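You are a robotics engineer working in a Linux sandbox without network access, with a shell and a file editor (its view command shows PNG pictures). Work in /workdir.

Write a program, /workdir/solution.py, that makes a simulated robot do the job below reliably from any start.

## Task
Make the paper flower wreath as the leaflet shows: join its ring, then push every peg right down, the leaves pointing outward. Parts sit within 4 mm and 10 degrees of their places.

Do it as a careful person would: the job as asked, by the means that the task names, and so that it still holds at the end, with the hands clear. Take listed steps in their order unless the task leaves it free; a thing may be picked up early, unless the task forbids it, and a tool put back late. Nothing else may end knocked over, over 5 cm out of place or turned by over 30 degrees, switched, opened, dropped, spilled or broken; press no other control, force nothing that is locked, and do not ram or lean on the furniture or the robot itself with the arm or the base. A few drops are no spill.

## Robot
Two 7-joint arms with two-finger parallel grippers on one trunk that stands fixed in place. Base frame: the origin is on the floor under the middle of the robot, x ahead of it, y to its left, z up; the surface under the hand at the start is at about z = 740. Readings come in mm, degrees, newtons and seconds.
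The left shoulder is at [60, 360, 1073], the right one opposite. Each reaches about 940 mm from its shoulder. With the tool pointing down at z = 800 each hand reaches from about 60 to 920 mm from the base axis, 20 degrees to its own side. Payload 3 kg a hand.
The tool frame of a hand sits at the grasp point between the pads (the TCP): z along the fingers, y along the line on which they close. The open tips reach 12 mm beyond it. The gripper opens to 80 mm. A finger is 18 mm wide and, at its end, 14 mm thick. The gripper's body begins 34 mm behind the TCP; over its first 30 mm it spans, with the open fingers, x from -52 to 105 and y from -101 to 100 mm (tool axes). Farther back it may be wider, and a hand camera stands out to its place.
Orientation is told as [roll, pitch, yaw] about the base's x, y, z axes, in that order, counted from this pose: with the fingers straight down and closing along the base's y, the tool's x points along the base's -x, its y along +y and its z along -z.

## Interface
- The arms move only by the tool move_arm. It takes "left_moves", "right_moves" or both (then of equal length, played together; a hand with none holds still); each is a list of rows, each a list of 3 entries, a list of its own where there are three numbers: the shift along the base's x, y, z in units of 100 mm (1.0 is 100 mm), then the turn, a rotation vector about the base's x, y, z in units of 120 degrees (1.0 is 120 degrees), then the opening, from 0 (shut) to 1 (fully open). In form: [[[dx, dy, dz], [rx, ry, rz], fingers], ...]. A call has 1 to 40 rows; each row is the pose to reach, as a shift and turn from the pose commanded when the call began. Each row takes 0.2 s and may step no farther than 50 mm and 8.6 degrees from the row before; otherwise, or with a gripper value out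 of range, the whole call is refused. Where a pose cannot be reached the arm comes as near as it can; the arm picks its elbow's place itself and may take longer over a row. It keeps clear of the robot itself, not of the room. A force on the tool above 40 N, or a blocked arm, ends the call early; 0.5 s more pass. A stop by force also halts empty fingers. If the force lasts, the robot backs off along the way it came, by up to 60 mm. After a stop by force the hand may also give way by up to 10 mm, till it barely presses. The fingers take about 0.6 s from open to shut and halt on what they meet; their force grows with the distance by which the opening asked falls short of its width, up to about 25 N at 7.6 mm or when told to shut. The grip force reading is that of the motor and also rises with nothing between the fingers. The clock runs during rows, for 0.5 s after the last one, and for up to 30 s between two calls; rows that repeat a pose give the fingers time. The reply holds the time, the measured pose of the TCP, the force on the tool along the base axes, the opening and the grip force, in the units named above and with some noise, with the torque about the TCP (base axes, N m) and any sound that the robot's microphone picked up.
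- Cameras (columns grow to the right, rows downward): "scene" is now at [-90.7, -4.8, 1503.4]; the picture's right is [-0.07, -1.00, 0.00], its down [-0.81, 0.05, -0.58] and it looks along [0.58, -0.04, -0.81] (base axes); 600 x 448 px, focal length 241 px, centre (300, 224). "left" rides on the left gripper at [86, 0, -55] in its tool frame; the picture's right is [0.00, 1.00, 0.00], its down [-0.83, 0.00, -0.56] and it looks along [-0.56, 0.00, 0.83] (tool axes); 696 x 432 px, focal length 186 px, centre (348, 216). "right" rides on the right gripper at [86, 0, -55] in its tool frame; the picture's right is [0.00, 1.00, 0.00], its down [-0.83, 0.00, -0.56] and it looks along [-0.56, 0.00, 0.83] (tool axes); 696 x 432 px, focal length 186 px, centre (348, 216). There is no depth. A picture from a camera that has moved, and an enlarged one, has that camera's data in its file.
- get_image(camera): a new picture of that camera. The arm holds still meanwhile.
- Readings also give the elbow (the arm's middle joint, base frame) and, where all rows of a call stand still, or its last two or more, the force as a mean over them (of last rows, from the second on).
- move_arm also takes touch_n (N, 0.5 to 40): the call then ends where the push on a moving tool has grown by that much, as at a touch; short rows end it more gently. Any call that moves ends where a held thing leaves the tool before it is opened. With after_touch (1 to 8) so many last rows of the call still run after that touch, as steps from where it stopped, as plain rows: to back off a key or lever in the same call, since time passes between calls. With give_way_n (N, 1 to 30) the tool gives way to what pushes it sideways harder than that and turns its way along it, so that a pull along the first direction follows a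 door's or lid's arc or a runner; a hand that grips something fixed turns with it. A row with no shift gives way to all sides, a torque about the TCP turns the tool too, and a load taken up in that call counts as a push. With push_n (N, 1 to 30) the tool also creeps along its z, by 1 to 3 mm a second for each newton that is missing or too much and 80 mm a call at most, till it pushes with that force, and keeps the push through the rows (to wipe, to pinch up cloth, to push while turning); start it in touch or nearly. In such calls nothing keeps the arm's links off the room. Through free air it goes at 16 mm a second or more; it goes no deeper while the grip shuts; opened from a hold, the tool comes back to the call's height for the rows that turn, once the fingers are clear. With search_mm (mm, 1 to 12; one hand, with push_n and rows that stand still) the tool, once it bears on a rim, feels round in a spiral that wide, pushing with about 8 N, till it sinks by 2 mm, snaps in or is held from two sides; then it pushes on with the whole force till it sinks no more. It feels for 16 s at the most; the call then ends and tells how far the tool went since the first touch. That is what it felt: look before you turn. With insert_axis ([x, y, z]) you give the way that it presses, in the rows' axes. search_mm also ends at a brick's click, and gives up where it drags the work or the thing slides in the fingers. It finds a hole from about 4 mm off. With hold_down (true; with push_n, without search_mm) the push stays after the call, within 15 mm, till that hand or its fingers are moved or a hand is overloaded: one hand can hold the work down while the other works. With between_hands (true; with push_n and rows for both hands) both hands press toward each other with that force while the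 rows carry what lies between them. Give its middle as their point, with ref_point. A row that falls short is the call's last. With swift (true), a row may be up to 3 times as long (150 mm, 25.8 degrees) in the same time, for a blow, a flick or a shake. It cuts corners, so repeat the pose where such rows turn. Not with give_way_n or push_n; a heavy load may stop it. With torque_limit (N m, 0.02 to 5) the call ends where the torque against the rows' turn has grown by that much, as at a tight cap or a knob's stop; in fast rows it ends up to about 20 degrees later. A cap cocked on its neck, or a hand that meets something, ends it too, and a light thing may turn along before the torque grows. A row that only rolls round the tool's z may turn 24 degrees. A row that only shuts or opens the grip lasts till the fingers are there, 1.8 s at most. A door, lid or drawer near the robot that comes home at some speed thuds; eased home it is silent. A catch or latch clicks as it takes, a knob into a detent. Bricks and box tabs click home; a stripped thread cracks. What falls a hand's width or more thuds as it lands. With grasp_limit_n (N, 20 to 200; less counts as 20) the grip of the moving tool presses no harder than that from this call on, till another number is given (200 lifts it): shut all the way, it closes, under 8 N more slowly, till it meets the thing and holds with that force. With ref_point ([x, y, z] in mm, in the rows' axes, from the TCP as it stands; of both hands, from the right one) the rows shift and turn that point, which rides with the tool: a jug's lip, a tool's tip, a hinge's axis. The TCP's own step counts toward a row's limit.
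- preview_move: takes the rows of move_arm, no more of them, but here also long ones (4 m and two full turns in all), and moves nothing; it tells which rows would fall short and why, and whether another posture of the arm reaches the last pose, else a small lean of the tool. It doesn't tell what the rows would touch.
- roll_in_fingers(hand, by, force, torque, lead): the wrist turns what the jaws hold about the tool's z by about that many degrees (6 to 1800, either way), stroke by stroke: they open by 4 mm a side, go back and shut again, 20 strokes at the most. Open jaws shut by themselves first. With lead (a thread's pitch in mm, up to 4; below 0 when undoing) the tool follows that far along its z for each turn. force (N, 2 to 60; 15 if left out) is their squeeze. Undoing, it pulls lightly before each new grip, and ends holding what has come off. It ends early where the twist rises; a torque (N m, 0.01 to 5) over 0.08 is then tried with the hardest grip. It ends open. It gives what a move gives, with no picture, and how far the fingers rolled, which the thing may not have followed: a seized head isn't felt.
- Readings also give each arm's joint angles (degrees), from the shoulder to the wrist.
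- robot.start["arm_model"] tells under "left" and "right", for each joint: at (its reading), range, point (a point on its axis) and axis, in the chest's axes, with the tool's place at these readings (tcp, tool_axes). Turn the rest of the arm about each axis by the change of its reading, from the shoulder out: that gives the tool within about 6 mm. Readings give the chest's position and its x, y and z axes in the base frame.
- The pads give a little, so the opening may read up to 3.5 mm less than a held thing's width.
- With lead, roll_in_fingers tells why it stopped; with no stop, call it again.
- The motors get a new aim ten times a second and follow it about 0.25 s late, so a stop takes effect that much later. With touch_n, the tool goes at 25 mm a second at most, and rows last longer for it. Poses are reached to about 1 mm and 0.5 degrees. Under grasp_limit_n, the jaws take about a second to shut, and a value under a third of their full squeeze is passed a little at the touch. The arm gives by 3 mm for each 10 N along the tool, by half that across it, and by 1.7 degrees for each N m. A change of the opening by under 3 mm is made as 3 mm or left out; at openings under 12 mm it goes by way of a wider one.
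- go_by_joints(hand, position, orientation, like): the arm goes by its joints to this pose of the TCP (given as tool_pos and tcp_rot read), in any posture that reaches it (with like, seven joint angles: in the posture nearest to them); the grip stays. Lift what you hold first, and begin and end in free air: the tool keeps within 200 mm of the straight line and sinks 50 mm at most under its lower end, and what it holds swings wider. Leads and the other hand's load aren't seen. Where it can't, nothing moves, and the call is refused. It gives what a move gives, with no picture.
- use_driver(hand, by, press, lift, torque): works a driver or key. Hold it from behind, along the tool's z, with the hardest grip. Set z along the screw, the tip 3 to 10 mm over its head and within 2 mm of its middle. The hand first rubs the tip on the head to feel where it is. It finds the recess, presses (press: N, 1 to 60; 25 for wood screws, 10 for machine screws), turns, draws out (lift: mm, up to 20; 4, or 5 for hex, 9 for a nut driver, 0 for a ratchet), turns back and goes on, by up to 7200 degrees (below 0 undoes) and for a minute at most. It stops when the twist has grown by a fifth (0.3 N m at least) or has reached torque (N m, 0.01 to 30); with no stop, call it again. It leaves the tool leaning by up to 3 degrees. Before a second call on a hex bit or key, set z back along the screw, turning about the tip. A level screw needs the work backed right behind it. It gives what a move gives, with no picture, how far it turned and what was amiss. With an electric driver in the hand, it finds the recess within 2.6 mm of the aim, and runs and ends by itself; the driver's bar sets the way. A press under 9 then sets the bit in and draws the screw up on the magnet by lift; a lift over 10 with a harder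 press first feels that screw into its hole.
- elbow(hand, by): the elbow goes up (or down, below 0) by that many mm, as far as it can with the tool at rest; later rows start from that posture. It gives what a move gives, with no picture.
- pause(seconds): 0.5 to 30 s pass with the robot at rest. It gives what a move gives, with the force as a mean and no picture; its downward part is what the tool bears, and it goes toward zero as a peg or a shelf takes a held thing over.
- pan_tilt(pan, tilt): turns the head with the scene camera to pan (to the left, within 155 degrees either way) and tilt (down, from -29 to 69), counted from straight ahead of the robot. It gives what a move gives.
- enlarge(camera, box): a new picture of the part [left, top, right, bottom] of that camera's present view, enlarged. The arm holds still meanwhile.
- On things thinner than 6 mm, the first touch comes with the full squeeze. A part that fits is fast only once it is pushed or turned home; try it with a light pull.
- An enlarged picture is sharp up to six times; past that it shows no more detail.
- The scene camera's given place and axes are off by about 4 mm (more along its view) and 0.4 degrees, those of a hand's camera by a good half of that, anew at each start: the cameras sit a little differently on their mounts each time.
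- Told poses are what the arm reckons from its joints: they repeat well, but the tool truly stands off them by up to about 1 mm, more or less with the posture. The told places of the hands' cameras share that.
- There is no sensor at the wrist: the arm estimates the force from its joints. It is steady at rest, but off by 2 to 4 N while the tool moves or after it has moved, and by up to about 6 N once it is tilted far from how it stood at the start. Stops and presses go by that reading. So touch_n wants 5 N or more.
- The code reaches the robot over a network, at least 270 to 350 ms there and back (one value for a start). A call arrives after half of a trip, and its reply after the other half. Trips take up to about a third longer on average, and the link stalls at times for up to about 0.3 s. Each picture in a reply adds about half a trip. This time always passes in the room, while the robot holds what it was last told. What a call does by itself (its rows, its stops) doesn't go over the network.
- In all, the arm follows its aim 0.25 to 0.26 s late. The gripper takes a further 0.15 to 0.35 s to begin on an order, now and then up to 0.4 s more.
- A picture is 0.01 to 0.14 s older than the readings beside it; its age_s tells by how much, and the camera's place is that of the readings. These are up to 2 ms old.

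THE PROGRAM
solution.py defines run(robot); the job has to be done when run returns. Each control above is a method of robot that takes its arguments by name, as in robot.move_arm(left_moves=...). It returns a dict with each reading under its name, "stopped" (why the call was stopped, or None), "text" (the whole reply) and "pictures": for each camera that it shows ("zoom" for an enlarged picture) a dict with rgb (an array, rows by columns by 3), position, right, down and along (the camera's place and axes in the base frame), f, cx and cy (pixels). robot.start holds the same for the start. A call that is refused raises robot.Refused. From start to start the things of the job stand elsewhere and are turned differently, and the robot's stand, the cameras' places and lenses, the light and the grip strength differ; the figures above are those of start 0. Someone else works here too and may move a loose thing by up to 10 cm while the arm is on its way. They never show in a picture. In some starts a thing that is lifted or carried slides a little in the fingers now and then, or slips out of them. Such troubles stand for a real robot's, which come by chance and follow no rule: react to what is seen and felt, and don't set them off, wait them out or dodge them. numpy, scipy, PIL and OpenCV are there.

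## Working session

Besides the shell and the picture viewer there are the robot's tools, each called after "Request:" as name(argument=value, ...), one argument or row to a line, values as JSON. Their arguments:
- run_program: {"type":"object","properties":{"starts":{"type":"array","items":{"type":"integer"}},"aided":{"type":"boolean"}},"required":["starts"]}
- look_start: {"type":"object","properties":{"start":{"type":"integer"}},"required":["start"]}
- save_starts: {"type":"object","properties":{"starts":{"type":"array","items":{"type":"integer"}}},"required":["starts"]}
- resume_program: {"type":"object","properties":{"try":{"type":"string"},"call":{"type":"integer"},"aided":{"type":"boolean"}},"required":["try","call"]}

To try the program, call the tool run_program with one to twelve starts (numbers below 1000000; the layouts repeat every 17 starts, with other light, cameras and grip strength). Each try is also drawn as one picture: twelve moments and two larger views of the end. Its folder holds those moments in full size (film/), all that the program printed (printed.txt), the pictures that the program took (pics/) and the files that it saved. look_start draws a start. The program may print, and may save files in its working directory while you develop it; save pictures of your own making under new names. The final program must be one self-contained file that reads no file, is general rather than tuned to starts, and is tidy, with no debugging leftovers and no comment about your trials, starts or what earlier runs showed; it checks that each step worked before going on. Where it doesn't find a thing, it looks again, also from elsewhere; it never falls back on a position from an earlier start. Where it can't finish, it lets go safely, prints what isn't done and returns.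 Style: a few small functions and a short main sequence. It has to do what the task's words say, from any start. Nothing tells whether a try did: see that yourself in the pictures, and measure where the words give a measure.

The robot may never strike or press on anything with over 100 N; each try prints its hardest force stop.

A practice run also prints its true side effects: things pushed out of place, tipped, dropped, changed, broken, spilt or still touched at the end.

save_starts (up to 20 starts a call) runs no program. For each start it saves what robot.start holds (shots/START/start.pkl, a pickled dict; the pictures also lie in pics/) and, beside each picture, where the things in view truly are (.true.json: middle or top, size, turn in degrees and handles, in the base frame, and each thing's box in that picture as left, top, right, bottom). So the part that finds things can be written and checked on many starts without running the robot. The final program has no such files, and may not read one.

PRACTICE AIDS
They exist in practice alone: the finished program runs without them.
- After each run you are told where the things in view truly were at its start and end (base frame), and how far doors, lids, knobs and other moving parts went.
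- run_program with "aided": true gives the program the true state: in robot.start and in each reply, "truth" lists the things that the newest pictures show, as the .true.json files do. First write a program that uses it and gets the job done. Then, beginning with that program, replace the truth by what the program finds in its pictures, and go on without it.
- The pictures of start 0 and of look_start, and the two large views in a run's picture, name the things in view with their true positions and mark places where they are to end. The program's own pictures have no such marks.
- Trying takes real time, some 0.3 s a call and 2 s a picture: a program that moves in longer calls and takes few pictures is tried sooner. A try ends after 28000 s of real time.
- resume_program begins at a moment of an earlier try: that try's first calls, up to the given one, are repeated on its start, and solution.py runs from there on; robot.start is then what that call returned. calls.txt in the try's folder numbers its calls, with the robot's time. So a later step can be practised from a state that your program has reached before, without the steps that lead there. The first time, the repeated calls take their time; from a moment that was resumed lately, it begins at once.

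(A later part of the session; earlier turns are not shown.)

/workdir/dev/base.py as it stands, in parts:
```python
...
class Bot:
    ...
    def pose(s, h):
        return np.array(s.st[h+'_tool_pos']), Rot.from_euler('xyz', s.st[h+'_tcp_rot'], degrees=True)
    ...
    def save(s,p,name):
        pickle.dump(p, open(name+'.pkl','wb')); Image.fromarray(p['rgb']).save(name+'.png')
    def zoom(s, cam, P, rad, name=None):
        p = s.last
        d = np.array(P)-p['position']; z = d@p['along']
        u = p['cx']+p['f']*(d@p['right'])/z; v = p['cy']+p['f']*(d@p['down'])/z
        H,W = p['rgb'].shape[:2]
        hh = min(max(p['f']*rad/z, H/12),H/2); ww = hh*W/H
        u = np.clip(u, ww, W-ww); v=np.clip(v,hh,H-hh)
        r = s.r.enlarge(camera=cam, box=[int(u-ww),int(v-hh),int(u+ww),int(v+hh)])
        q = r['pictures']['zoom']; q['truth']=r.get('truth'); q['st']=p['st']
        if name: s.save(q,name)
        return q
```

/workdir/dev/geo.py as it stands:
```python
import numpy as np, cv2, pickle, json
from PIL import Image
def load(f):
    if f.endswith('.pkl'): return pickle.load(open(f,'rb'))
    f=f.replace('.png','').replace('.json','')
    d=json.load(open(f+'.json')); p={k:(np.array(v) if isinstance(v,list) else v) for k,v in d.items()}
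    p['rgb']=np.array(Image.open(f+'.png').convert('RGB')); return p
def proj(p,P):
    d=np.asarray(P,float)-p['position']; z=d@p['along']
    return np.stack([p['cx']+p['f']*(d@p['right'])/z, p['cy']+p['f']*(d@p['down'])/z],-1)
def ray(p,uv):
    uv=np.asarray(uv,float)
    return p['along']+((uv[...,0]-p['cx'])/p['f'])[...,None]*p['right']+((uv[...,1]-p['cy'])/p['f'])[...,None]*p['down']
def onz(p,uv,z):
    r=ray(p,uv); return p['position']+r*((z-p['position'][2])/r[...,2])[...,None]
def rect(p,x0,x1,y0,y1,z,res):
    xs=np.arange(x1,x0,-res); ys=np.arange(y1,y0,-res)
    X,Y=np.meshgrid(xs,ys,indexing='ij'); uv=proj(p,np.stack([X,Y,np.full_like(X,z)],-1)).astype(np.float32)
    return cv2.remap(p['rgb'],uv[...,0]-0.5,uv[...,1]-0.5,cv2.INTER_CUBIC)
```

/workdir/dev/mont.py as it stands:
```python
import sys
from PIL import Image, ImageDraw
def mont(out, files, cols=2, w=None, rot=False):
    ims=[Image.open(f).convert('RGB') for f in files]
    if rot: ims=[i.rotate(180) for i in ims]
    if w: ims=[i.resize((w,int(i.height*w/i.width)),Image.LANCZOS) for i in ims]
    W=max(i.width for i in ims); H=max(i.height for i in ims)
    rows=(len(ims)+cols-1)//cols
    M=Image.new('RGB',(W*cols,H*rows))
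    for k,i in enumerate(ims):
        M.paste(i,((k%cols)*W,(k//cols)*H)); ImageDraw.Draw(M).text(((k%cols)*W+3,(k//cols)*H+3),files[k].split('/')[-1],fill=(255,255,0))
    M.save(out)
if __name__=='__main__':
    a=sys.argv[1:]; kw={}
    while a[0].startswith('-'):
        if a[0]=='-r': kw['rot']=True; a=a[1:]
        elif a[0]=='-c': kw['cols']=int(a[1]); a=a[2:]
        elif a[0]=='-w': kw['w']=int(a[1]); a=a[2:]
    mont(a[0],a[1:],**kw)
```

```bash
cd /workdir; ls runs; grep wall runs/00[6-9]*/printed.txt; cat runs/006*/printed.txt | cut -c1-150
```

```text
002_start1
003_start0
004_start0
005_start0
006_start0
006_start6
006_start7
006_start8
runs/006_start0/printed.txt:wall 1798258128.856693
runs/006_start0/printed.txt:wall 1798258194.0959375
runs/006_start6/printed.txt:wall 1798258131.4928012
runs/006_start6/printed.txt:wall 1798258200.6211073
runs/006_start7/printed.txt:wall 1798258129.180366
runs/006_start7/printed.txt:wall 1798258191.9123297
runs/006_start8/printed.txt:wall 1798258128.0391839
runs/006_start8/printed.txt:wall 1798258190.6537285
wall 1798258128.856693
left t 2.5 [ 400  550 1050] err [-0.2  0.1  0.5] [-0.1  0.   0. ] F [2.2, 0.5, -2.4] gap 79.9 0.0  
right t 6.2 [ 400 -550 1050] err [-0.4 -0.1  0.5] [0.1 0.  0.1] F [-0.9, -0.4, 1.7] gap 79.9 0.1  
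right t 12.2 [610.   0. 877.] err [-0.5  0.3 -0.2] [-0.1  0.   0. ] F [-2.1, 0.2, 0.9] gap 79.9 0.0  
right t 13.6 [610.   0. 877.] err [-0.5  0.3 -0.3] [0. 0. 0.] F [-2.1, 0.4, 0.8] gap 79.9 0.1  
right t 18.2 [550.  30. 857.] err [-0.1 -0.2  0.1] [-0.2 -0.1 -0.1] F [-2.0, 0.0, 2.2] gap 79.9 0.1  
right t 19.6 [550.  30. 857.] err [-0.1 -0.1  0.1] [-0.1 -0.1 -0.2] F [-2.0, 0.0, 2.2] gap 79.9 0.1  
right t 26.3 [550. -30. 857.] err [0.2 0.  0. ] [0.2 0.  0. ] F [-0.4, 0.2, -0.7] gap 79.9 0.1  
right t 27.6 [550. -30. 857.] err [0.2 0.1 0. ] [ 0.2 -0.1  0.1] F [-0.3, 0.1, -0.6] gap 79.9 0.1  
right t 32.3 [540.   0. 837.] err [0.1 0.  0.1] [-0.2 -0.2 -0. ] F [-0.8, 0.7, 0.5] gap 79.9 0.0  
right t 33.7 [540.   0. 837.] err [0.2 0.  0.2] [-0.2 -0.2 -0.1] F [-0.8, 0.6, 0.2] gap 79.9 0.0  
right t 37.2 [571.2  21.2 917. ] err [-0.   0.3 -0.3] [-0.2  0.1  0. ] F [-0.4, -1.2, 1.1] gap 79.9 0.2  
right t 38.5 [571.2  21.2 917. ] err [-0.   0.2 -0.3] [-0.1  0.   0. ] F [-0.5, -1.3, 1.2] gap 79.9 0.0  
right t 42.2 [520.   0. 867.] err [ 0.  -0.1  0.4] [-0.1 -0.  -0. ] F [-2.7, -0.5, -1.4] gap 79.9 0.2  
right t 43.5 [520.   0. 867.] err [ 0.  -0.1  0.3] [-0.2  0.1  0. ] F [-2.7, -0.4, -1.3] gap 79.9 0.1  
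right t 46.0 [470.   0. 877.] err [-0.2  0.5 -0.2] [ 0.1 -0.1  0.1] F [-0.4, -0.7, 0.3] gap 79.9 0.1  
right t 47.1 [4.703e+02 3.000e-01 8.773e+02] err [ 0.   0.1 -0.2] [0.  0.  0.1] F [0.1, -0.8, 0.1] gap 79.9 0.0  
right t 48.1 [4.706e+02 6.000e-01 8.776e+02] err [-0.6 -0.2 -0.7] [0.1 0.  0.1] F [0.5, -0.8, 0.3] gap 79.9 0.0  
right t 49.1 [470.9   0.9 877.9] err [ 0.4 -0.3  0.3] [0.1 0.  0.1] F [0.6, -0.3, 0.3] gap 79.9 0.1  
right t 50.2 [4.706e+02 6.000e-01 8.776e+02] err [0.5 0.  0.5] [0.1 0.  0.1] F [0.6, -0.3, 0.2] gap 79.9 0.1  
right t 51.2 [4.703e+02 3.000e-01 8.773e+02] err [-0.3  0.3 -0.3] [0.  0.  0.1] F [0.7, -0.8, 0.5] gap 79.9 0.0  
right t 52.2 [470.  -0. 877.] err [0.1 0.5 0.1] [0.1 0.  0.1] F [0.6, -0.7, 0.4] gap 79.9 0.0  
right t 53.3 [471.   1. 878.] err [ 0.4 -0.7  0.3] [0.1 0.  0.1] F [0.3, -0.5, -0.4] gap 79.9 0.0  
right t 54.4 [470.  -0. 877.] err [0.2 0.5 0.1] [0.  0.  0.1] F [-0.3, -0.7, 0.7] gap 79.9 0.2  
right t 55.7 [470.  -0. 877.] err [0.3 0.4 0.2] [0.1 0.  0.1] F [-0.3, -0.8, 0.6] gap 79.9 0.1  
right t 57.1 [470.  -0. 877.] err [0.3 0.5 0.2] [0.1 0.  0.1] F [-0.3, -0.7, 0.5] gap 79.9 0.1  
right t 58.4 [470.  -0. 877.] err [0.3 0.5 0.2] [0.1 0.  0.1] F [-0.5, -0.7, 0.6] gap 79.9 0.1  
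right t 62.5 [ 400 -550 1050] err [-0.6  0.   0.1] [0.1 0.  0. ] F [-1.1, -0.3, -1.0] gap 79.9 0.0  
left t 67.0 [610.   0. 877.] err [-0.2 -0.1 -0.1] [0. 0. 0.] F [1.1, 1.5, -2.0] gap 79.9 0.0  
left t 68.4 [610.   0. 877.] err [ 0.1 -0.2  0. ] [0. 0. 0.] F [0.9, 1.6, -2.2] gap 79.9 0.0  
left t 72.9 [550. -30. 857.] err [-0.3 -0.1 -0.3] [ 0.2 -0.2 -0.1] F [1.8, 1.2, 0.0] gap 79.9 0.1  
left t 74.2 [550. -30. 857.] err [-0.1  0.  -0.2] [ 0.2 -0.2 -0. ] F [1.8, 1.1, 0.0] gap 79.9 0.1  
left t 81.0 [550.  30. 857.] err [ 0.1 -0.1  0.3] [-0.1  0.  -0.2] F [1.7, 1.0, -1.3] gap 79.9 0.1  
left t 82.3 [550.  30. 857.] err [ 0.2 -0.1  0.3] [-0.1  0.  -0.2] F [1.8, 0.8, -1.2] gap 79.9 0.1  
left t 87.0 [540.   0. 837.] err [-0.5 -0.3 -0.3] [ 0.2 -0.2  0.1] F [0.3, 0.6, -1.8] gap 79.9 0.1  
left t 88.3 [540.   0. 837.] err [-0.5 -0.5 -0.1] [ 0.2 -0.2  0.2] F [0.4, 0.5, -1.8] gap 79.9 0.1  
left t 91.9 [571.2 -21.2 917. ] err [ 0.4  0.7 -0.3] [ 0.   0.3 -0. ] F [2.1, 0.4, -0.8] gap 79.9 0.1  
left t 93.2 [571.2 -21.2 917. ] err [0.2 0.4 0. ] [-0.1  0.2  0.1] F [1.5, 0.1, -1.0] gap 79.9 0.0  
left t 97.0 [520.   0. 867.] err [-0.3 -0.4  0.4] [-0.3 -0.2 -0.2] F [0.5, 2.0, 0.1] gap 79.9 0.1  
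left t 98.4 [520.   0. 867.] err [-0.2 -0.3  0.2] [-0.2 -0.1 -0.3] F [0.5, 1.9, 0.0] gap 79.9 0.1  
left t 103.6 [ 400  550 1050] err [-0.5 -0.2 -0.1] [-0.1  0.1  0. ] F [0.1, 1.4, -2.7] gap 79.9 0.3  
wall 1798258194.0959375
wall 1798258131.4928012
left t 2.5 [ 400  550 1050] err [-0.3  0.1 -0.1] [-0.   0.   0.1] F [-0.4, 1.0, 0.2] gap 79.9 0.0  
right t 5.7 [ 400 -550 1050] err [-0.8  0.2 -0.1] [0. 0. 0.] F [1.5, 0.8, -0.7] gap 79.9 0.1  
right t 12.9 [810.   1. 877.] err [-17.5 -22.4   6.8] [0. 0. 0.] F [1.5, 0.1, 0.7] gap 79.9 0.1  ['right hand out of reach, approached as far as the a
right t 14.3 [810.   1. 877.] err [-17.4 -22.5   7.1] [0. 0. 0.] F [1.5, 0.1, 0.6] gap 79.9 0.0  
right t 19.2 [750.  31. 857.] err [-17.6 -22.8   7.1] [ 0.3  0.1 -0.1] F [0.7, 0.7, -0.1] gap 79.9 0.0  
right t 20.6 [750.  31. 857.] err [-17.7 -22.7   6.7] [ 0.3  0.2 -0.1] F [0.9, 0.7, -0.3] gap 79.9 0.0  
right t 27.7 [750. -29. 857.] err [-17.4 -22.5   7.3] [ 0.  -0.1  0.1] F [0.6, -0.3, -1.2] gap 79.9 0.1  
right t 29.1 [750. -29. 857.] err [-17.3 -22.5   7.1] [-0.1 -0.1  0.2] F [0.7, -0.2, -1.2] gap 79.9 0.1  
right t 34.0 [740.   1. 837.] err [-16.5 -22.4   7.3] [ 0.  -0.2  0.1] F [1.3, 0.2, -0.2] gap 79.9 0.1  
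right t 35.4 [740.   1. 837.] err [-16.6 -22.5   7.2] [ 0.1 -0.2  0. ] F [1.3, 0.2, -0.1] gap 79.9 0.0  
right t 38.9 [771.2  22.2 917. ] err [-32.9 -33.3 -27.4] [  3.2  -8.3 -19. ] F [1.1, 0.1, 0.7] gap 79.9 0.1  ['right hand out of reach, approached as 
right t 40.4 [771.2  22.2 917. ] err [-32.8 -33.2 -27.1] [  3.1  -8.3 -19.1] F [1.4, 0.3, 0.7] gap 79.9 0.0  
right t 44.8 [720.   1. 867.] err [-32.4 -32.8 -27.3] [  8.1  -8.  -17.5] F [-1.0, 1.4, 1.3] gap 79.9 0.1  
right t 46.2 [720.   1. 867.] err [-32.8 -33.  -27.4] [  8.2  -8.  -17.5] F [-0.1, 0.8, 1.6] gap 79.9 0.1  
right t 49.1 [670.   1. 877.] err [-32.8 -32.6 -26.8] [  3.4  -8.2 -19.1] F [0.3, -0.1, -0.5] gap 79.9 0.0  
right t 50.2 [670.3   1.3 877.3] err [-33.1 -33.  -27.3] [  3.3  -8.2 -19.1] F [0.2, -0.1, -0.5] gap 79.9 0.1  
right t 51.3 [670.6   1.6 877.6] err [-32.8 -32.6 -28. ] [  3.3  -8.1 -19.1] F [-0.4, 0.2, -0.1] gap 79.9 0.0  
right t 52.4 [670.9   1.9 877.9] err [-33.2 -33.  -27.8] [  3.3  -8.2 -19.1] F [-1.0, 0.1, 0.3] gap 79.9 0.0  
right t 53.5 [670.6   1.6 877.6] err [-32.9 -32.7 -27.5] [  3.3  -8.2 -19.1] F [-1.0, 0.2, 0.3] gap 79.9 0.2  
right t 54.6 [670.3   1.3 877.3] err [-32.6 -32.4 -27.2] [  3.3  -8.2 -19.1] F [-1.0, 0.2, 0.3] gap 79.9 0.0  
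right t 55.7 [670.   1. 877.] err [-32.8 -32.8 -26.9] [  3.4  -8.2 -19.1] F [0.1, 1.4, 0.1] gap 79.9 0.1  
right t 57.0 [671.   2. 878.] err [-32.9 -32.9 -26.8] [  3.3  -8.2 -19.1] F [1.3, -0.5, -0.5] gap 79.9 0.1  
right t 58.2 [670.   1. 877.] err [-32.8 -32.6 -26.9] [  3.4  -8.2 -19.1] F [2.0, 0.1, 0.2] gap 79.9 0.0  
right t 59.6 [670.   1. 877.] err [-32.9 -32.7 -27.1] [  3.3  -8.2 -19.1] F [1.8, 0.0, 0.2] gap 79.9 0.1  
right t 61.0 [670.   1. 877.] err [-32.9 -32.7 -27.1] [  3.3  -8.2 -19.1] F [1.9, 0.0, 0.2] gap 79.9 0.1  
right t 62.5 [670.   1. 877.] err [-32.9 -32.7 -27.1] [  3.3  -8.2 -19.1] F [1.8, 0.1, 0.1] gap 79.9 0.0  
right t 67.0 [ 400 -550 1050] err [-33.3 -32.9 -27.9] [  3.4  -8.2 -19.1] F [0.3, 1.3, 0.1] gap 79.9 0.0  
left t 71.8 [810.   1. 877.] err [-17.1  21.6   7.3] [ 0.   0.  -0.1] F [-0.6, -0.3, -0.1] gap 79.9 0.0  ['left hand out of reach, approached as far a
left t 73.2 [810.   1. 877.] err [-17.   21.8   7.3] [ 0.   0.  -0.1] F [-1.1, -0.3, 0.3] gap 79.9 0.1  
left t 78.2 [750. -29. 857.] err [-16.9  22.    7.3] [0.1 0.  0. ] F [-0.2, -1.2, 1.9] gap 79.9 0.1  
left t 79.6 [750. -29. 857.] err [-17.   22.    7.1] [0.1 0.  0.1] F [-0.1, -1.3, 1.7] gap 79.9 0.1  
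left t 86.7 [750.  31. 857.] err [-16.7  22.1   7.2] [-0.1 -0.2 -0.2] F [-1.5, 0.3, -1.7] gap 79.9 0.2  
left t 88.0 [750.  31. 857.] err [-16.6  22.2   7.1] [-0.1 -0.2 -0.3] F [-1.5, 0.2, -1.7] gap 79.9 0.0  
left t 93.0 [740.   1. 837.] err [-16.8  21.8   7.2] [ 0.  -0.1  0. ] F [0.0, 0.6, -0.9] gap 79.9 0.1  
left t 94.4 [740.   1. 837.] err [-16.8  21.8   7.1] [ 0.  -0.1  0.1] F [0.0, 0.7, -0.6] gap 79.9 0.1  
left t 97.8 [771.2 -20.2 917. ] err [-31.8  32.  -27.9] [-3.2 -8.3 19.1] F [-0.1, -1.0, 0.5] gap 79.9 0.0  ['left hand out of reach, approached as far
left t 99.1 [771.2 -20.2 917. ] err [-32.   31.9 -27.6] [-3.2 -8.3 19.2] F [-0.3, -0.9, 0.5] gap 79.9 0.1  
left t 103.3 [720.   1. 867.] err [-31.8  31.7 -27.5] [-8.3 -8.2 17.7] F [0.5, 0.2, -0.5] gap 79.9 0.0  
left t 104.8 [720.   1. 867.] err [-31.7  31.9 -27.3] [-8.3 -8.2 17.6] F [0.8, 0.0, -0.3] gap 79.9 0.1  
left t 110.6 [ 400  550 1050] err [-32.3  32.2 -27.3] [-3.2 -8.3 19. ] F [-0.1, -1.7, -0.5] gap 79.9 0.1  
wall 1798258200.6211073
wall 1798258129.180366
left t 2.3 [ 400  550 1050] err [ 0.3 -0.2 -0.3] [0. 0. 0.] F [2.4, -0.2, 0.5] gap 80.0 0.1  
right t 5.3 [ 400 -550 1050] err [-0.4 -0.4  0.5] [0.1 0.  0. ] F [0.3, 1.5, -1.1] gap 80.0 0.0  
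right t 11.4 [661.   1. 877.] err [-0.5  0.  -0.1] [-0.1  0.1  0. ] F [-0.7, 1.2, 0.1] gap 80.0 0.1  
right t 12.7 [661.   1. 877.] err [-0.3 -0.3  0.2] [0. 0. 0.] F [-0.2, 1.0, -0.2] gap 80.0 0.1  
right t 17.3 [601.  31. 857.] err [ 0.6 -0.1  0.3] [ 0.  -0.2  0.2] F [-0.7, -0.4, -0.4] gap 80.0 0.1  
right t 18.7 [601.  31. 857.] err [0.6 0.  0.3] [ 0.  -0.1  0.1] F [-0.7, -0.2, -0.4] gap 80.0 0.2  
right t 25.6 [601. -29. 857.] err [0.1 0.  0.1] [ 0.2 -0.1 -0.1] F [0.9, 1.5, -0.7] gap 80.0 0.2  
right t 27.0 [601. -29. 857.] err [ 0.3 -0.2  0.5] [ 0.2 -0.1 -0. ] F [0.7, 1.5, -1.0] gap 80.0 0.2  
right t 31.5 [591.   1. 837.] err [-0.2 -0.5  0. ] [-0.1 -0.1 -0. ] F [-0.7, 0.3, -0.8] gap 80.0 0.1  
right t 32.9 [591.   1. 837.] err [-0.2 -0.5  0.1] [ 0.   0.  -0.1] F [-0.4, 0.2, -0.9] gap 80.0 0.1  
right t 36.6 [622.2  22.2 917. ] err [-0.7 -1.1 -0.1] [-0.1 -0.3 -0.1] F [0.0, 0.4, 0.3] gap 80.0 0.2  
right t 37.9 [622.2  22.2 917. ] err [-0.7 -1.1 -0.1] [-0.1 -0.3 -0.2] F [-0.1, 0.5, 0.1] gap 80.0 0.0  
right t 41.7 [571.   1. 867.] err [-0.5 -0.4  0.4] [ 0.1 -0.  -0.1] F [0.0, 0.9, -1.4] gap 80.0 0.1  
right t 43.0 [571.   1. 867.] err [-0.4 -0.4  0.3] [ 0.1 -0.  -0.1] F [0.1, 0.8, -1.3] gap 80.0 0.1  
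right t 45.7 [521.   1. 877.] err [-0.9  0.3  0.8] [-0.2  0.1  0. ] F [-0.1, 1.3, 0.2] gap 80.0 0.1  
right t 46.7 [521.3   1.3 877.3] err [ 0.2 -0.1  0.2] [-0.2  0.1  0. ] F [-1.3, 1.2, 0.4] gap 80.0 0.1  
right t 47.7 [521.6   1.6 877.6] err [-0.2 -0.4 -0.2] [-0.2  0.1  0. ] F [-1.4, 1.2, 0.3] gap 80.0 0.1  
right t 48.7 [521.9   1.9 877.9] err [ 0.2 -0.6  0.4] [-0.2  0.1  0. ] F [-0.5, 0.7, -0.3] gap 80.0 0.1  
right t 49.8 [521.6   1.6 877.6] err [ 0.2 -0.2  0.4] [-0.2  0.1  0. ] F [-0.4, 0.6, 0.0] gap 80.0 0.0  
right t 50.8 [521.3   1.3 877.3] err [0.5 0.1 0.7] [-0.2  0.1  0. ] F [-0.5, 0.6, -0.1] gap 80.0 0.0  
right t 51.9 [521.   1. 877.] err [-0.2 -0.8  0. ] [-0.2  0.1  0. ] F [-1.1, 1.2, 0.8] gap 80.0 0.0  
right t 52.9 [522.   2. 878.] err [ 0.  -0.2  0.3] [-0.2  0.1  0. ] F [-2.1, 0.8, -1.0] gap 80.0 0.0  
right t 53.9 [521.   1. 877.] err [-0.2 -0.4 -0.1] [-0.2  0.1  0. ] F [-0.9, 0.5, -1.0] gap 80.0 0.0  
right t 55.3 [521.   1. 877.] err [-0.1 -0.4  0.1] [-0.2  0.1  0. ] F [-0.9, 0.5, -1.2] gap 80.0 0.2  
right t 56.6 [521.   1. 877.] err [-0.1 -0.4  0.1] [-0.2  0.1  0. ] F [-0.9, 0.5, -1.1] gap 80.0 0.0  
right t 58.0 [521.   1. 877.] err [-0.1 -0.4  0.1] [-0.2  0.1  0. ] F [-1.0, 0.4, -1.1] gap 80.0 0.0  
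right t 62.0 [ 400 -550 1050] err [-0.4 -0.7 -0.1] [-0.1  0.1  0. ] F [0.9, 0.6, -1.9] gap 80.0 0.0  
left t 66.3 [661.   1. 877.] err [ 0.3 -0.8  0.3] [0.  0.  0.1] F [1.1, 0.0, 0.4] gap 80.0 0.0  
left t 67.6 [661.   1. 877.] err [ 0.3 -0.4  0.4] [0.  0.  0.1] F [1.1, 0.1, 0.9] gap 80.0 0.1  
left t 72.3 [601. -29. 857.] err [ 0.1 -0.7 -0.5] [ 0.1 -0.2  0.1] F [1.6, 0.6, 2.0] gap 80.0 0.0  
left t 73.6 [601. -29. 857.] err [ 0.2 -0.7 -0.3] [ 0.1 -0.2  0.2] F [1.6, 0.6, 2.0] gap 80.0 0.0  
left t 80.4 [601.  31. 857.] err [0.1 0.2 0.2] [ 0.2 -0.1  0.2] F [0.5, -1.1, 0.1] gap 80.0 0.1  
left t 81.8 [601.  31. 857.] err [0.1 0.2 0.2] [ 0.2 -0.1  0.1] F [0.6, -1.1, 0.2] gap 80.0 0.0  
left t 86.3 [591.   1. 837.] err [ 0.  -0.7 -0.3] [ 0.2 -0.2  0.1] F [0.0, -0.3, 0.6] gap 80.0 0.0  
left t 87.6 [591.   1. 837.] err [ 0.  -0.7 -0.2] [ 0.2 -0.2  0.2] F [0.2, -0.4, 0.5] gap 80.0 0.0  
left t 91.2 [622.2 -20.2 917. ] err [0.2 0.  0.2] [ 0.1 -0.1 -0.1] F [-0.8, 0.8, 1.4] gap 80.0 0.0  
left t 92.6 [622.2 -20.2 917. ] err [0.3 0.  0.1] [ 0.1 -0.1 -0.1] F [-0.6, 0.7, 1.3] gap 80.0 0.1  
left t 96.6 [571.   1. 867.] err [ 0.9 -0.2  0.2] [ 0.  -0.1  0.2] F [0.9, -1.5, 0.9] gap 80.0 0.0  
left t 97.9 [571.   1. 867.] err [ 0.9 -0.1  0. ] [ 0.  -0.1  0.1] F [0.9, -1.4, 0.9] gap 80.0 0.0  
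left t 103.3 [ 400  550 1050] err [-0.4 -0.2  0. ] [-0.2 -0.1 -0.1] F [0.8, -1.5, -0.6] gap 80.0 0.0  
wall 1798258191.9123297
wall 1798258128.0391839
left t 1.7 [ 400  550 1050] err [ 0.  -0.3 -0.1] [0. 0. 0.] F [1.8, 0.4, -0.2] gap 79.9 0.1  
right t 5.7 [ 400 -550 1050] err [18.9 58.9 -2.3] [0.2 0.  0.5] F [0.7, 3.5, 2.5] gap 79.9 0.1 stopped in row 16 (right hand): the force on the tool p
right t 12.4 [610. 150. 877.] err [ 0.  -0.3  0. ] [ 0.1 -0.3 -0.3] F [-0.1, -1.4, 0.4] gap 79.9 0.1  ['stops so far: 1, the hardest at 40 N']
right t 13.7 [610. 150. 877.] err [ 0.  -0.2 -0.1] [ 0.1 -0.3 -0.3] F [-0.1, -1.4, 0.4] gap 79.9 0.0  ['stops so far: 1, the hardest at 40 N']
right t 18.3 [550. 180. 857.] err [-0.2  0.1 -0.2] [0.1 0.3 0. ] F [0.7, 0.3, 0.1] gap 79.9 0.1  ['stops so far: 1, the hardest at 40 N']
right t 19.6 [550. 180. 857.] err [-0.1  0.2  0. ] [ 0.1  0.3 -0.1] F [0.7, 0.3, 0.2] gap 79.9 0.0  ['stops so far: 1, the hardest at 40 N']
right t 26.4 [550. 120. 857.] err [-0.1  0.1 -0.1] [-0.  -0.3 -0.1] F [1.3, -1.4, -0.1] gap 79.9 0.1  ['stops so far: 1, the hardest at 40 N']
right t 27.6 [550. 120. 857.] err [ 0.3 -0.2  0.2] [-0.1 -0.4  0. ] F [0.3, -0.5, 0.0] gap 79.9 0.1  ['stops so far: 1, the hardest at 40 N']
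right t 32.1 [540. 150. 837.] err [-0.2 -0.1  0.1] [ 0.3 -0.2 -0.3] F [1.5, -0.3, 1.8] gap 79.9 0.1  ['stops so far: 1, the hardest at 40 N']
right t 33.5 [540. 150. 837.] err [-0.2 -0.2  0.1] [ 0.3 -0.2 -0.4] F [1.5, -0.4, 1.8] gap 79.9 0.2  ['stops so far: 1, the hardest at 40 N']
right t 36.9 [571.2 171.2 917. ] err [-2.8 -1.5 -5.6] [ 0.7 -1.4 -3.3] F [-1.1, -0.7, 0.6] gap 79.9 0.0  ['right hand out of reach, approached as far 
right t 38.2 [571.2 171.2 917. ] err [-2.5 -1.9 -5.7] [ 0.6 -1.5 -3.4] F [-0.8, 0.0, 0.8] gap 79.9 0.1  ['stops so far: 1, the hardest at 40 N']
right t 42.2 [520. 150. 867.] err [-2.7 -2.5 -6. ] [ 1.7 -1.5 -3.1] F [-0.5, -2.7, 1.1] gap 79.9 0.0  ['stops so far: 1, the hardest at 40 N']
right t 43.6 [520. 150. 867.] err [-2.8 -2.4 -5.9] [ 1.7 -1.5 -3. ] F [-0.2, -1.8, 0.9] gap 79.9 0.1  ['stops so far: 1, the hardest at 40 N']
right t 46.2 [470. 150. 877.] err [-2.1 -1.4 -5.1] [ 0.8 -1.4 -3.4] F [-0.1, -0.3, -1.2] gap 79.9 0.0  ['stops so far: 1, the hardest at 40 N']
right t 47.2 [470.3 150.3 877.3] err [-2.5 -1.8 -5.6] [ 0.8 -1.4 -3.4] F [0.0, -0.5, -1.2] gap 79.9 0.1  ['stops so far: 1, the hardest at 40 N']
right t 48.2 [470.6 150.6 877.6] err [-2.8 -2.1 -5.8] [ 0.8 -1.4 -3.4] F [0.0, -0.5, -1.2] gap 79.9 0.0  ['stops so far: 1, the hardest at 40 N']
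right t 49.3 [470.9 150.9 877.9] err [-2.5 -2.2 -6.1] [ 0.8 -1.4 -3.4] F [1.8, -1.5, 0.4] gap 79.9 0.0  ['stops so far: 1, the hardest at 40 N']
right t 50.4 [470.6 150.6 877.6] err [-2.3 -1.8 -5.7] [ 0.8 -1.4 -3.4] F [1.8, -1.5, 0.4] gap 79.9 0.1  ['stops so far: 1, the hardest at 40 N']
right t 51.4 [470.3 150.3 877.3] err [-2.  -1.5 -5.4] [ 0.8 -1.4 -3.4] F [1.8, -1.5, 0.3] gap 79.9 0.1  ['stops so far: 1, the hardest at 40 N']
right t 52.4 [470. 150. 877.] err [-2.8 -1.7 -6. ] [ 0.8 -1.4 -3.4] F [1.1, -0.4, -0.7] gap 79.9 0.1  ['stops so far: 1, the hardest at 40 N']
right t 53.4 [471. 151. 878.] err [-2.6 -2.  -5.5] [ 0.8 -1.4 -3.4] F [-0.2, -1.4, 1.3] gap 79.9 0.1  ['stops so far: 1, the hardest at 40 N']
right t 54.4 [470. 150. 877.] err [-2.3 -2.2 -5.9] [ 0.8 -1.4 -3.4] F [1.6, -1.2, 0.4] gap 79.9 0.1  ['stops so far: 1, the hardest at 40 N']
right t 55.8 [470. 150. 877.] err [-2.2 -2.1 -5.7] [ 0.8 -1.4 -3.4] F [1.6, -1.2, 0.4] gap 79.9 0.0  ['stops so far: 1, the hardest at 40 N']
right t 57.0 [470. 150. 877.] err [-2.2 -2.1 -5.7] [ 0.8 -1.4 -3.4] F [1.5, -1.2, 0.4] gap 79.9 0.1  ['stops so far: 1, the hardest at 40 N']
right t 58.4 [470. 150. 877.] err [-2.2 -2.1 -5.7] [ 0.8 -1.4 -3.4] F [1.6, -1.2, 0.3] gap 79.9 0.0  ['stops so far: 1, the hardest at 40 N']
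right t 62.9 [ 400 -550 1050] err [ 18.3 220.8 -62.7] [ 1.1 -1.4 -3.2] F [2.1, -2.8, 1.7] gap 79.9 0.1 stopped in row 15 (right hand): the arm was blo
left t 66.5 [610. 150. 877.] err [-0.2 -1.   0.2] [0.  0.  0.1] F [0.2, -0.2, -0.3] gap 79.9 0.1  ['stops so far: 2, the hardest at 40 N']
left t 67.8 [610. 150. 877.] err [-0.1 -0.4  0.6] [ 0.  -0.1  0.1] F [0.0, -0.4, -0.6] gap 79.9 0.0  ['stops so far: 2, the hardest at 40 N']
left t 72.3 [550. 120. 857.] err [ 0.2 -0.1  0.3] [0.2 0.3 0. ] F [0.2, -0.3, -0.5] gap 79.9 0.1  ['stops so far: 2, the hardest at 40 N']
left t 73.6 [550. 120. 857.] err [ 0.3 -0.2  0.3] [0.2 0.3 0.1] F [0.2, -0.5, -0.8] gap 79.9 0.1  ['stops so far: 2, the hardest at 40 N']
left t 80.3 [550. 180. 857.] err [ 0.3 -0.8  0.1] [-0.   0.1  0.1] F [0.0, -1.0, -1.3] gap 79.9 0.1  ['stops so far: 2, the hardest at 40 N']
left t 81.7 [550. 180. 857.] err [ 0.3 -0.7  0.1] [0.  0.1 0. ] F [0.4, -0.8, -1.5] gap 79.9 0.1  ['stops so far: 2, the hardest at 40 N']
left t 86.2 [540. 150. 837.] err [ 0.4 -0.4 -0.5] [ 0.   0.  -0.1] F [0.8, 0.0, 0.5] gap 79.9 0.1  ['stops so far: 2, the hardest at 40 N']
left t 87.5 [540. 150. 837.] err [ 0.4 -0.4 -0.5] [0. 0. 0.] F [0.8, 0.0, 0.6] gap 79.9 0.1  ['stops so far: 2, the hardest at 40 N']
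left t 91.1 [571.2 128.8 917. ] err [-0.1 -0.3 -0.2] [ 0.   0.1 -0.2] F [-0.1, -0.4, -2.5] gap 79.9 0.2  ['stops so far: 2, the hardest at 40 N']
left t 92.4 [571.2 128.8 917. ] err [-0.  -0.2 -0.1] [ 0.   0.1 -0.1] F [0.0, -0.4, -2.4] gap 79.9 0.0  ['stops so far: 2, the hardest at 40 N']
left t 96.2 [520. 150. 867.] err [ 0.  -0.7  0.4] [ 0.1 -0.  -0.2] F [0.5, 0.4, 0.2] gap 79.9 0.1  ['stops so far: 2, the hardest at 40 N']
left t 97.5 [520. 150. 867.] err [ 0.1 -0.6  0.4] [ 0.2  0.1 -0.2] F [0.5, 0.5, 0.0] gap 79.9 0.0  ['stops so far: 2, the hardest at 40 N']
left t 102.1 [ 400  550 1050] err [ 0.1 -0.4  0.1] [-0.  -0.1 -0.2] F [-0.2, -0.6, -0.1] gap 79.9 0.1  ['stops so far: 2, the hardest at 40 N']
wall 1798258190.6537285
```

```bash
cd /workdir
cat > dev/arcfit.py <<'EOF'
import numpy as np, cv2
from scipy.spatial.transform import Rotation as Rot
from scipy.optimize import least_squares
from scipy.ndimage import map_coordinates, gaussian_filter1d
from geo import *
def pol(r,a): return np.array([r*np.cos(np.radians(a)), r*np.sin(np.radians(a))])
def outline(g,tab):
    Ro,Ri,nk,tp,L,mo,ba,D,rh,ah,hr,sq,sd,tw,tl,tr,gap,cm=g
    def end(a,r,t): return pol(r,a)+pol(t,a+90)
    out=[pol(Ro,a) for a in np.linspace(-45,45,9)]; inn=[pol(Ri,a) for a in np.linspace(45,-45,7)]
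    out[0]=end(-45,Ro,gap); inn[-1]=end(-45,Ri,gap); out[-1]=end(45,Ro,-gap); inn[0]=end(45,Ri,-gap)
    if tab:
        f=lambda y:[np.interp(y,[o[1] for o in out],[o[0] for o in out]),y]
        out=out[:4]+[f(-tw),[tl-8,-tw],[tl,-tw+8],[tl,tw-8],[tl-8,tw],f(tw)]+out[5:]
    loop=out+[end(45,cm+nk,-gap),end(45,cm+tp,L),end(45,cm-tp,L),end(45,cm-nk,-gap)]+inn+[end(-45,cm-mo,gap),end(-45,cm-ba,D),end(-45,cm+ba,D),end(-45,cm+mo,gap)]
    loops=[loop]
    for a in(-ah,ah): loops.append([pol(rh,a)+pol(hr,-b) for b in range(0,360,30)])
    loops.append([end(45,cm+i*sq,sd+j*sq) for i,j in((1,1),(1,-1),(-1,-1),(-1,1))])
    if tab: loops.append([[tr+i*sq,j*sq] for i,j in((1,1),(1,-1),(-1,-1),(-1,1))])
    return [np.array(l,float) for l in loops]
G0=np.array([113,67,7.8,13,18,8.2,13.6,18.3,90,20,4.05,3.9,9,20,153.5,135,0.1,90.])
def samples(g,tab,ref=G0):
    P=[];N=[]
    for l,l0 in zip(outline(g,tab),outline(ref,tab)):
        for a,b,a0,b0 in zip(l,np.roll(l,-1,0),l0,np.roll(l0,-1,0)):
            n=max(1,int(np.linalg.norm(b0-a0)/2.5)); d=(b-a)/np.linalg.norm(b-a)
            for t in (np.arange(n)+1)/(n+1): P.append(a+t*(b-a)); N.append([d[1],-d[0]])
    return np.array(P),np.array(N)
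def place(P,q):
    c,s=np.cos(q[2]),np.sin(q[2]); return np.c_[q[0]+c*P[:,0]-s*P[:,1],q[1]+s*P[:,0]+c*P[:,1],np.full(len(P),q[3])]
def corr(p,c):
    B=np.array([p['right'],p['down'],p['along']]).T
    B2=B@Rot.from_rotvec(c[3:6]/100).as_matrix()
    return dict(p,position=p['position']+B@c[:3],right=B2[:,0],down=B2[:,1],along=B2[:,2],f=p['f']*(1+(c[6]/100 if len(c)>6 else 0)))
def edges(p,P,N,q,w):
    a=proj(p,place(P,q)); b=proj(p,place(P+N*0.1,q)); t=proj(p,place(P+N[:,::-1]*[0.1,-0.1],q))-a
    n=t[:,::-1]*[1,-1]; n/=np.linalg.norm(n,axis=1)[:,None]; sc=((b-a)*n).sum(1); n*=np.sign(sc)[:,None]; sc=abs(sc)*10
    W=max(4,w*np.median(sc)); s=np.arange(-W,W+.01,0.25)
    if 'ch' not in p: im=p['rgb'].astype(np.float32); p['ch']=cv2.GaussianBlur(im[...,1]+0.5*im[...,0]-im[...,2],(0,0),1.0)
    uv=a[:,None]+n[:,None]*s[None,:,None]
    pr=map_coordinates(p['ch'],[uv[...,1]-.5,uv[...,0]-.5],order=1,cval=np.nan)
    g=-gaussian_filter1d(pr,3,axis=1,order=1)*4; ok=~np.isnan(g).any(1); g=np.nan_to_num(g)
    k=g.argmax(1); i=np.arange(len(k)); ok&=(k>0)&(k<len(s)-1)&(g[i,k]>3)
    k=np.clip(k,1,len(s)-2); d=(g[i,k-1]-g[i,k+1])/(2*(g[i,k-1]-2*g[i,k]+g[i,k+1])-1e-9)*0.25
    return ok,a+n*(s[k]+d)[:,None],n/sc[:,None]
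def coarse(p,c,tab):
    res=1.5; im=rect(p,c[0]-130,c[0]+130,c[1]-160,c[1]+160,767,res).astype(np.float32)
    m=((im[...,1]-im[...,2])>0.35*im[...,1])&(im[...,1]>0.6*np.percentile(im[...,1],95)); m=m.astype(np.float32)
    best=None
    for a in np.radians(np.arange(-16,17,2)):
        T=np.zeros((100,140),np.float32); L=place(outline(G0,tab)[0],[0,0,a,0])
        cv2.fillPoly(T,[np.round(np.c_[70-L[:,1]/res,110-L[:,0]/res]).astype(np.int32)],1)
        r=cv2.matchTemplate(m,T,cv2.TM_CCOEFF_NORMED); _,v,_,(u,w)=cv2.minMaxLoc(r)
        if best is None or v>best[0]: best=(v,np.array([c[0]+130-(w+110)*res,c[1]+160-(u+70)*res,a,767]))
    return best[1]
EOF
cat > /tmp/t.py <<'EOF'
import sys; sys.path.insert(0,'/workdir/dev')
from arcfit import *
np.set_printoptions(precision=2,suppress=True,linewidth=170)
for st in (0,6,7,8):
  for h in ('right','left'):
    V=[load(f'runs/006_start{st}/cal_{h}{k}.pkl') for k in range(6)]
    c0=V[1]['position']+V[2]['position']; q=coarse(V[0],c0/2,True)
    x=np.r_[q,np.zeros(7),G0,np.zeros(18)]
    for w in (6,3,1.5,1,1):
        P,N=samples(x[11:29],True)
        def cam(x,k): p=corr(V[k],x[4:11]); p['position']=p['position']+x[29+3*k:32+3*k]; return p
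        obs=[edges(cam(x,k),P,N,x[:4],w) for k in range(6)]
        def res(x):
            P,N=samples(x[11:29],True); r=[((proj(cam(x,k),place(P,x[:4]))-e)*n).sum(1)[ok] for k,(ok,e,n) in enumerate(obs)]
            return np.concatenate(r+[(x[11:29]-G0)*(0.02 if w<2 else 3),x[4:10]*0.02,x[10:11]*0.02,x[29:]*0.5])
        s=least_squares(res,x,loss='soft_l1',f_scale=0.1); x=s.x
    print(st,h,'n',[o[0].sum() for o in obs],'med',np.median(abs(s.fun)).round(3),'q',x[:4],'cam',x[4:11]); print('   g',x[11:29]); print('   off',x[29:])
EOF
python3 /tmp/t.py
```

```text
0 right n [np.int64(216), np.int64(163), np.int64(203), np.int64(216), np.int64(181), np.int64(220)] med 0.088 q [458.15 -25.37   0.   767.65] cam [ 0.39 -0.32 -3.18 -0.21 -0.    0.15  0.23]
   g [110.63  64.52   8.18  13.14  10.01  12.93  13.13   7.67  87.51  20.52   4.5    3.83  13.81  20.03 151.24 132.28   6.    89.25]
   off [-0.18  0.26 -0.19 -0.16 -0.01  0.21 -0.01  0.07 -0.09  0.3  -0.08 -0.    0.08  0.01  0.12  0.03 -0.23 -0.02]
0 left n [np.int64(173), np.int64(176), np.int64(116), np.int64(183), np.int64(185), np.int64(184)] med 0.062 q [454.03 -24.59  -0.   766.56] cam [-1.37  2.31  0.47 -0.32 -0.1   0.37  0.23]
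   g [113.52  67.64  12.5   13.49  17.96   9.63  13.13   9.94  90.47  19.78   4.47   3.81  11.37  19.98 154.25 135.32  -6.99  91.42]
   off [-0.16  0.17 -0.42 -0.01 -0.02  0.05 -0.    0.09  0.07 -0.03 -0.21  0.13  0.18  0.12 -0.01  0.04 -0.2  -0.04]
6 right n [np.int64(199), np.int64(173), np.int64(185), np.int64(199), np.int64(197), np.int64(199)] med 0.091 q [657.07 -24.42  -0.   768.09] cam [ 2.71 -0.57 -2.97  0.15 -0.22  0.14 -0.06]
   g [110.7   64.36   8.28  13.21  10.16  12.05  17.23  16.96  87.48  20.56   4.32   3.66  13.8   20.1  151.26 132.2    6.11  88.99]
   off [-0.35 -0.06 -0.31 -0.02  0.04 -0.1   0.05 -0.02  0.09  0.05 -0.07  0.37  0.14 -0.09 -0.14 -0.02  0.37  0.14]
6 left n [np.int64(222), np.int64(223), np.int64(163), np.int64(230), np.int64(229), np.int64(232)] med 0.104 q [657.   -25.2    0.   765.95] cam [-0.98 -2.42 -1.65 -0.11 -0.04 -0.61 -0.13]
   g [110.59  64.38   8.2   13.4   10.48  11.81  12.05   7.46  87.44  20.55   4.37   3.72   1.73  20.04 151.1  132.11   6.13  88.37]
   off [-0.08  0.23 -0.08  0.16 -0.07 -0.1   0.15  0.02 -0.03 -0.01  0.03  0.19 -0.14 -0.15 -0.15 -0.05 -0.01  0.41]
7 right n [np.int64(198), np.int64(158), np.int64(188), np.int64(201), np.int64(178), np.int64(188)] med 0.097 q [507.66 -25.46  -0.   768.38] cam [-2.99 -0.23  0.58  0.15  0.2  -0.02 -0.01]
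   g [110.49  64.22   8.29  13.29  10.21  11.93  17.43  17.1   87.29  20.55   4.29   3.61  13.69  20.11 150.97 131.91   6.01  88.75]
   off [-0.16 -0.01 -0.1  -0.1  -0.06  0.37 -0.05  0.05  0.14  0.07  0.12  0.04  0.11 -0.05 -0.29  0.11 -0.04 -0.08]
7 left n [np.int64(176), np.int64(172), np.int64(120), np.int64(182), np.int64(184), np.int64(163)] med 0.074 q [505.28 -24.18  -0.   766.32] cam [-0.51  1.09  1.44  0.54 -0.03  0.18  0.26]
   g [113.34  67.31  12.69  13.5   17.96   9.69  13.06   9.74  90.21  19.81   4.27   3.6   11.33  20.06 153.98 134.97  -7.08  91.31]
   off [-0.21 -0.34 -0.24 -0.11  0.21  0.1  -0.16 -0.05  0.06  0.35  0.11  0.11  0.13  0.05 -0.16  0.09 -0.07  0.04]
8 right n [np.int64(197), np.int64(142), np.int64(186), np.int64(198), np.int64(160), np.int64(170)] med 0.069 q [454.11 124.6   -0.   768.  ] cam [-2.14  0.42 -2.91 -0.06  0.    0.37 -0.11]
   g [113.62  67.61  12.37  12.52   7.65   9.61  13.02  10.    90.49  19.77   4.38   3.72  11.31  20.04 154.33 135.33  -6.9   91.42]
   off [-0.26 -0.12  0.05 -0.02 -0.22 -0.01 -0.09  0.07  0.04  0.22 -0.    0.12  0.    0.15 -0.25  0.14  0.07 -0.02]
8 left n [np.int64(215), np.int64(203), np.int64(161), np.int64(216), np.int64(209), np.int64(195)] med 0.095 q [459.08 125.3    0.   766.9 ] cam [-0.36 -1.1   2.38 -0.03  0.45  0.32  0.25]
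   g [110.51  64.35   8.28  13.04   9.94  12.49  12.76   7.66  87.38  20.51   4.39   3.74  13.69  20.03 151.06 132.06   6.15  88.84]
   off [-0.24  0.12 -0.06  0.03  0.02  0.08  0.04 -0.01  0.11 -0.02 -0.09  0.08 -0.02 -0.12 -0.13  0.17  0.08 -0.08]
```

```bash
cd /workdir; cat > /tmp/t2.py <<'EOF'
import sys; sys.path.insert(0,'/workdir/dev')
from arcfit import *
ims=[]
for k in (0,1,3,4):
    p=load(f'runs/006_start0/cal_right{k}.pkl'); q=np.array([456,-25.3,0,767])
    im=p['rgb'].copy()
    for l in outline(G0,True):
        cv2.polylines(im,[np.round((proj(p,place(l,q))-.5)*16).astype(np.int32)],True,(255,0,0),1,cv2.LINE_AA,4)
    ims.append(im)
Image.fromarray(np.vstack([np.hstack(ims[:2]),np.hstack(ims[2:])])).save('/tmp/a.png')
EOF
python3 /tmp/t2.py
```

```text
(no output)
```

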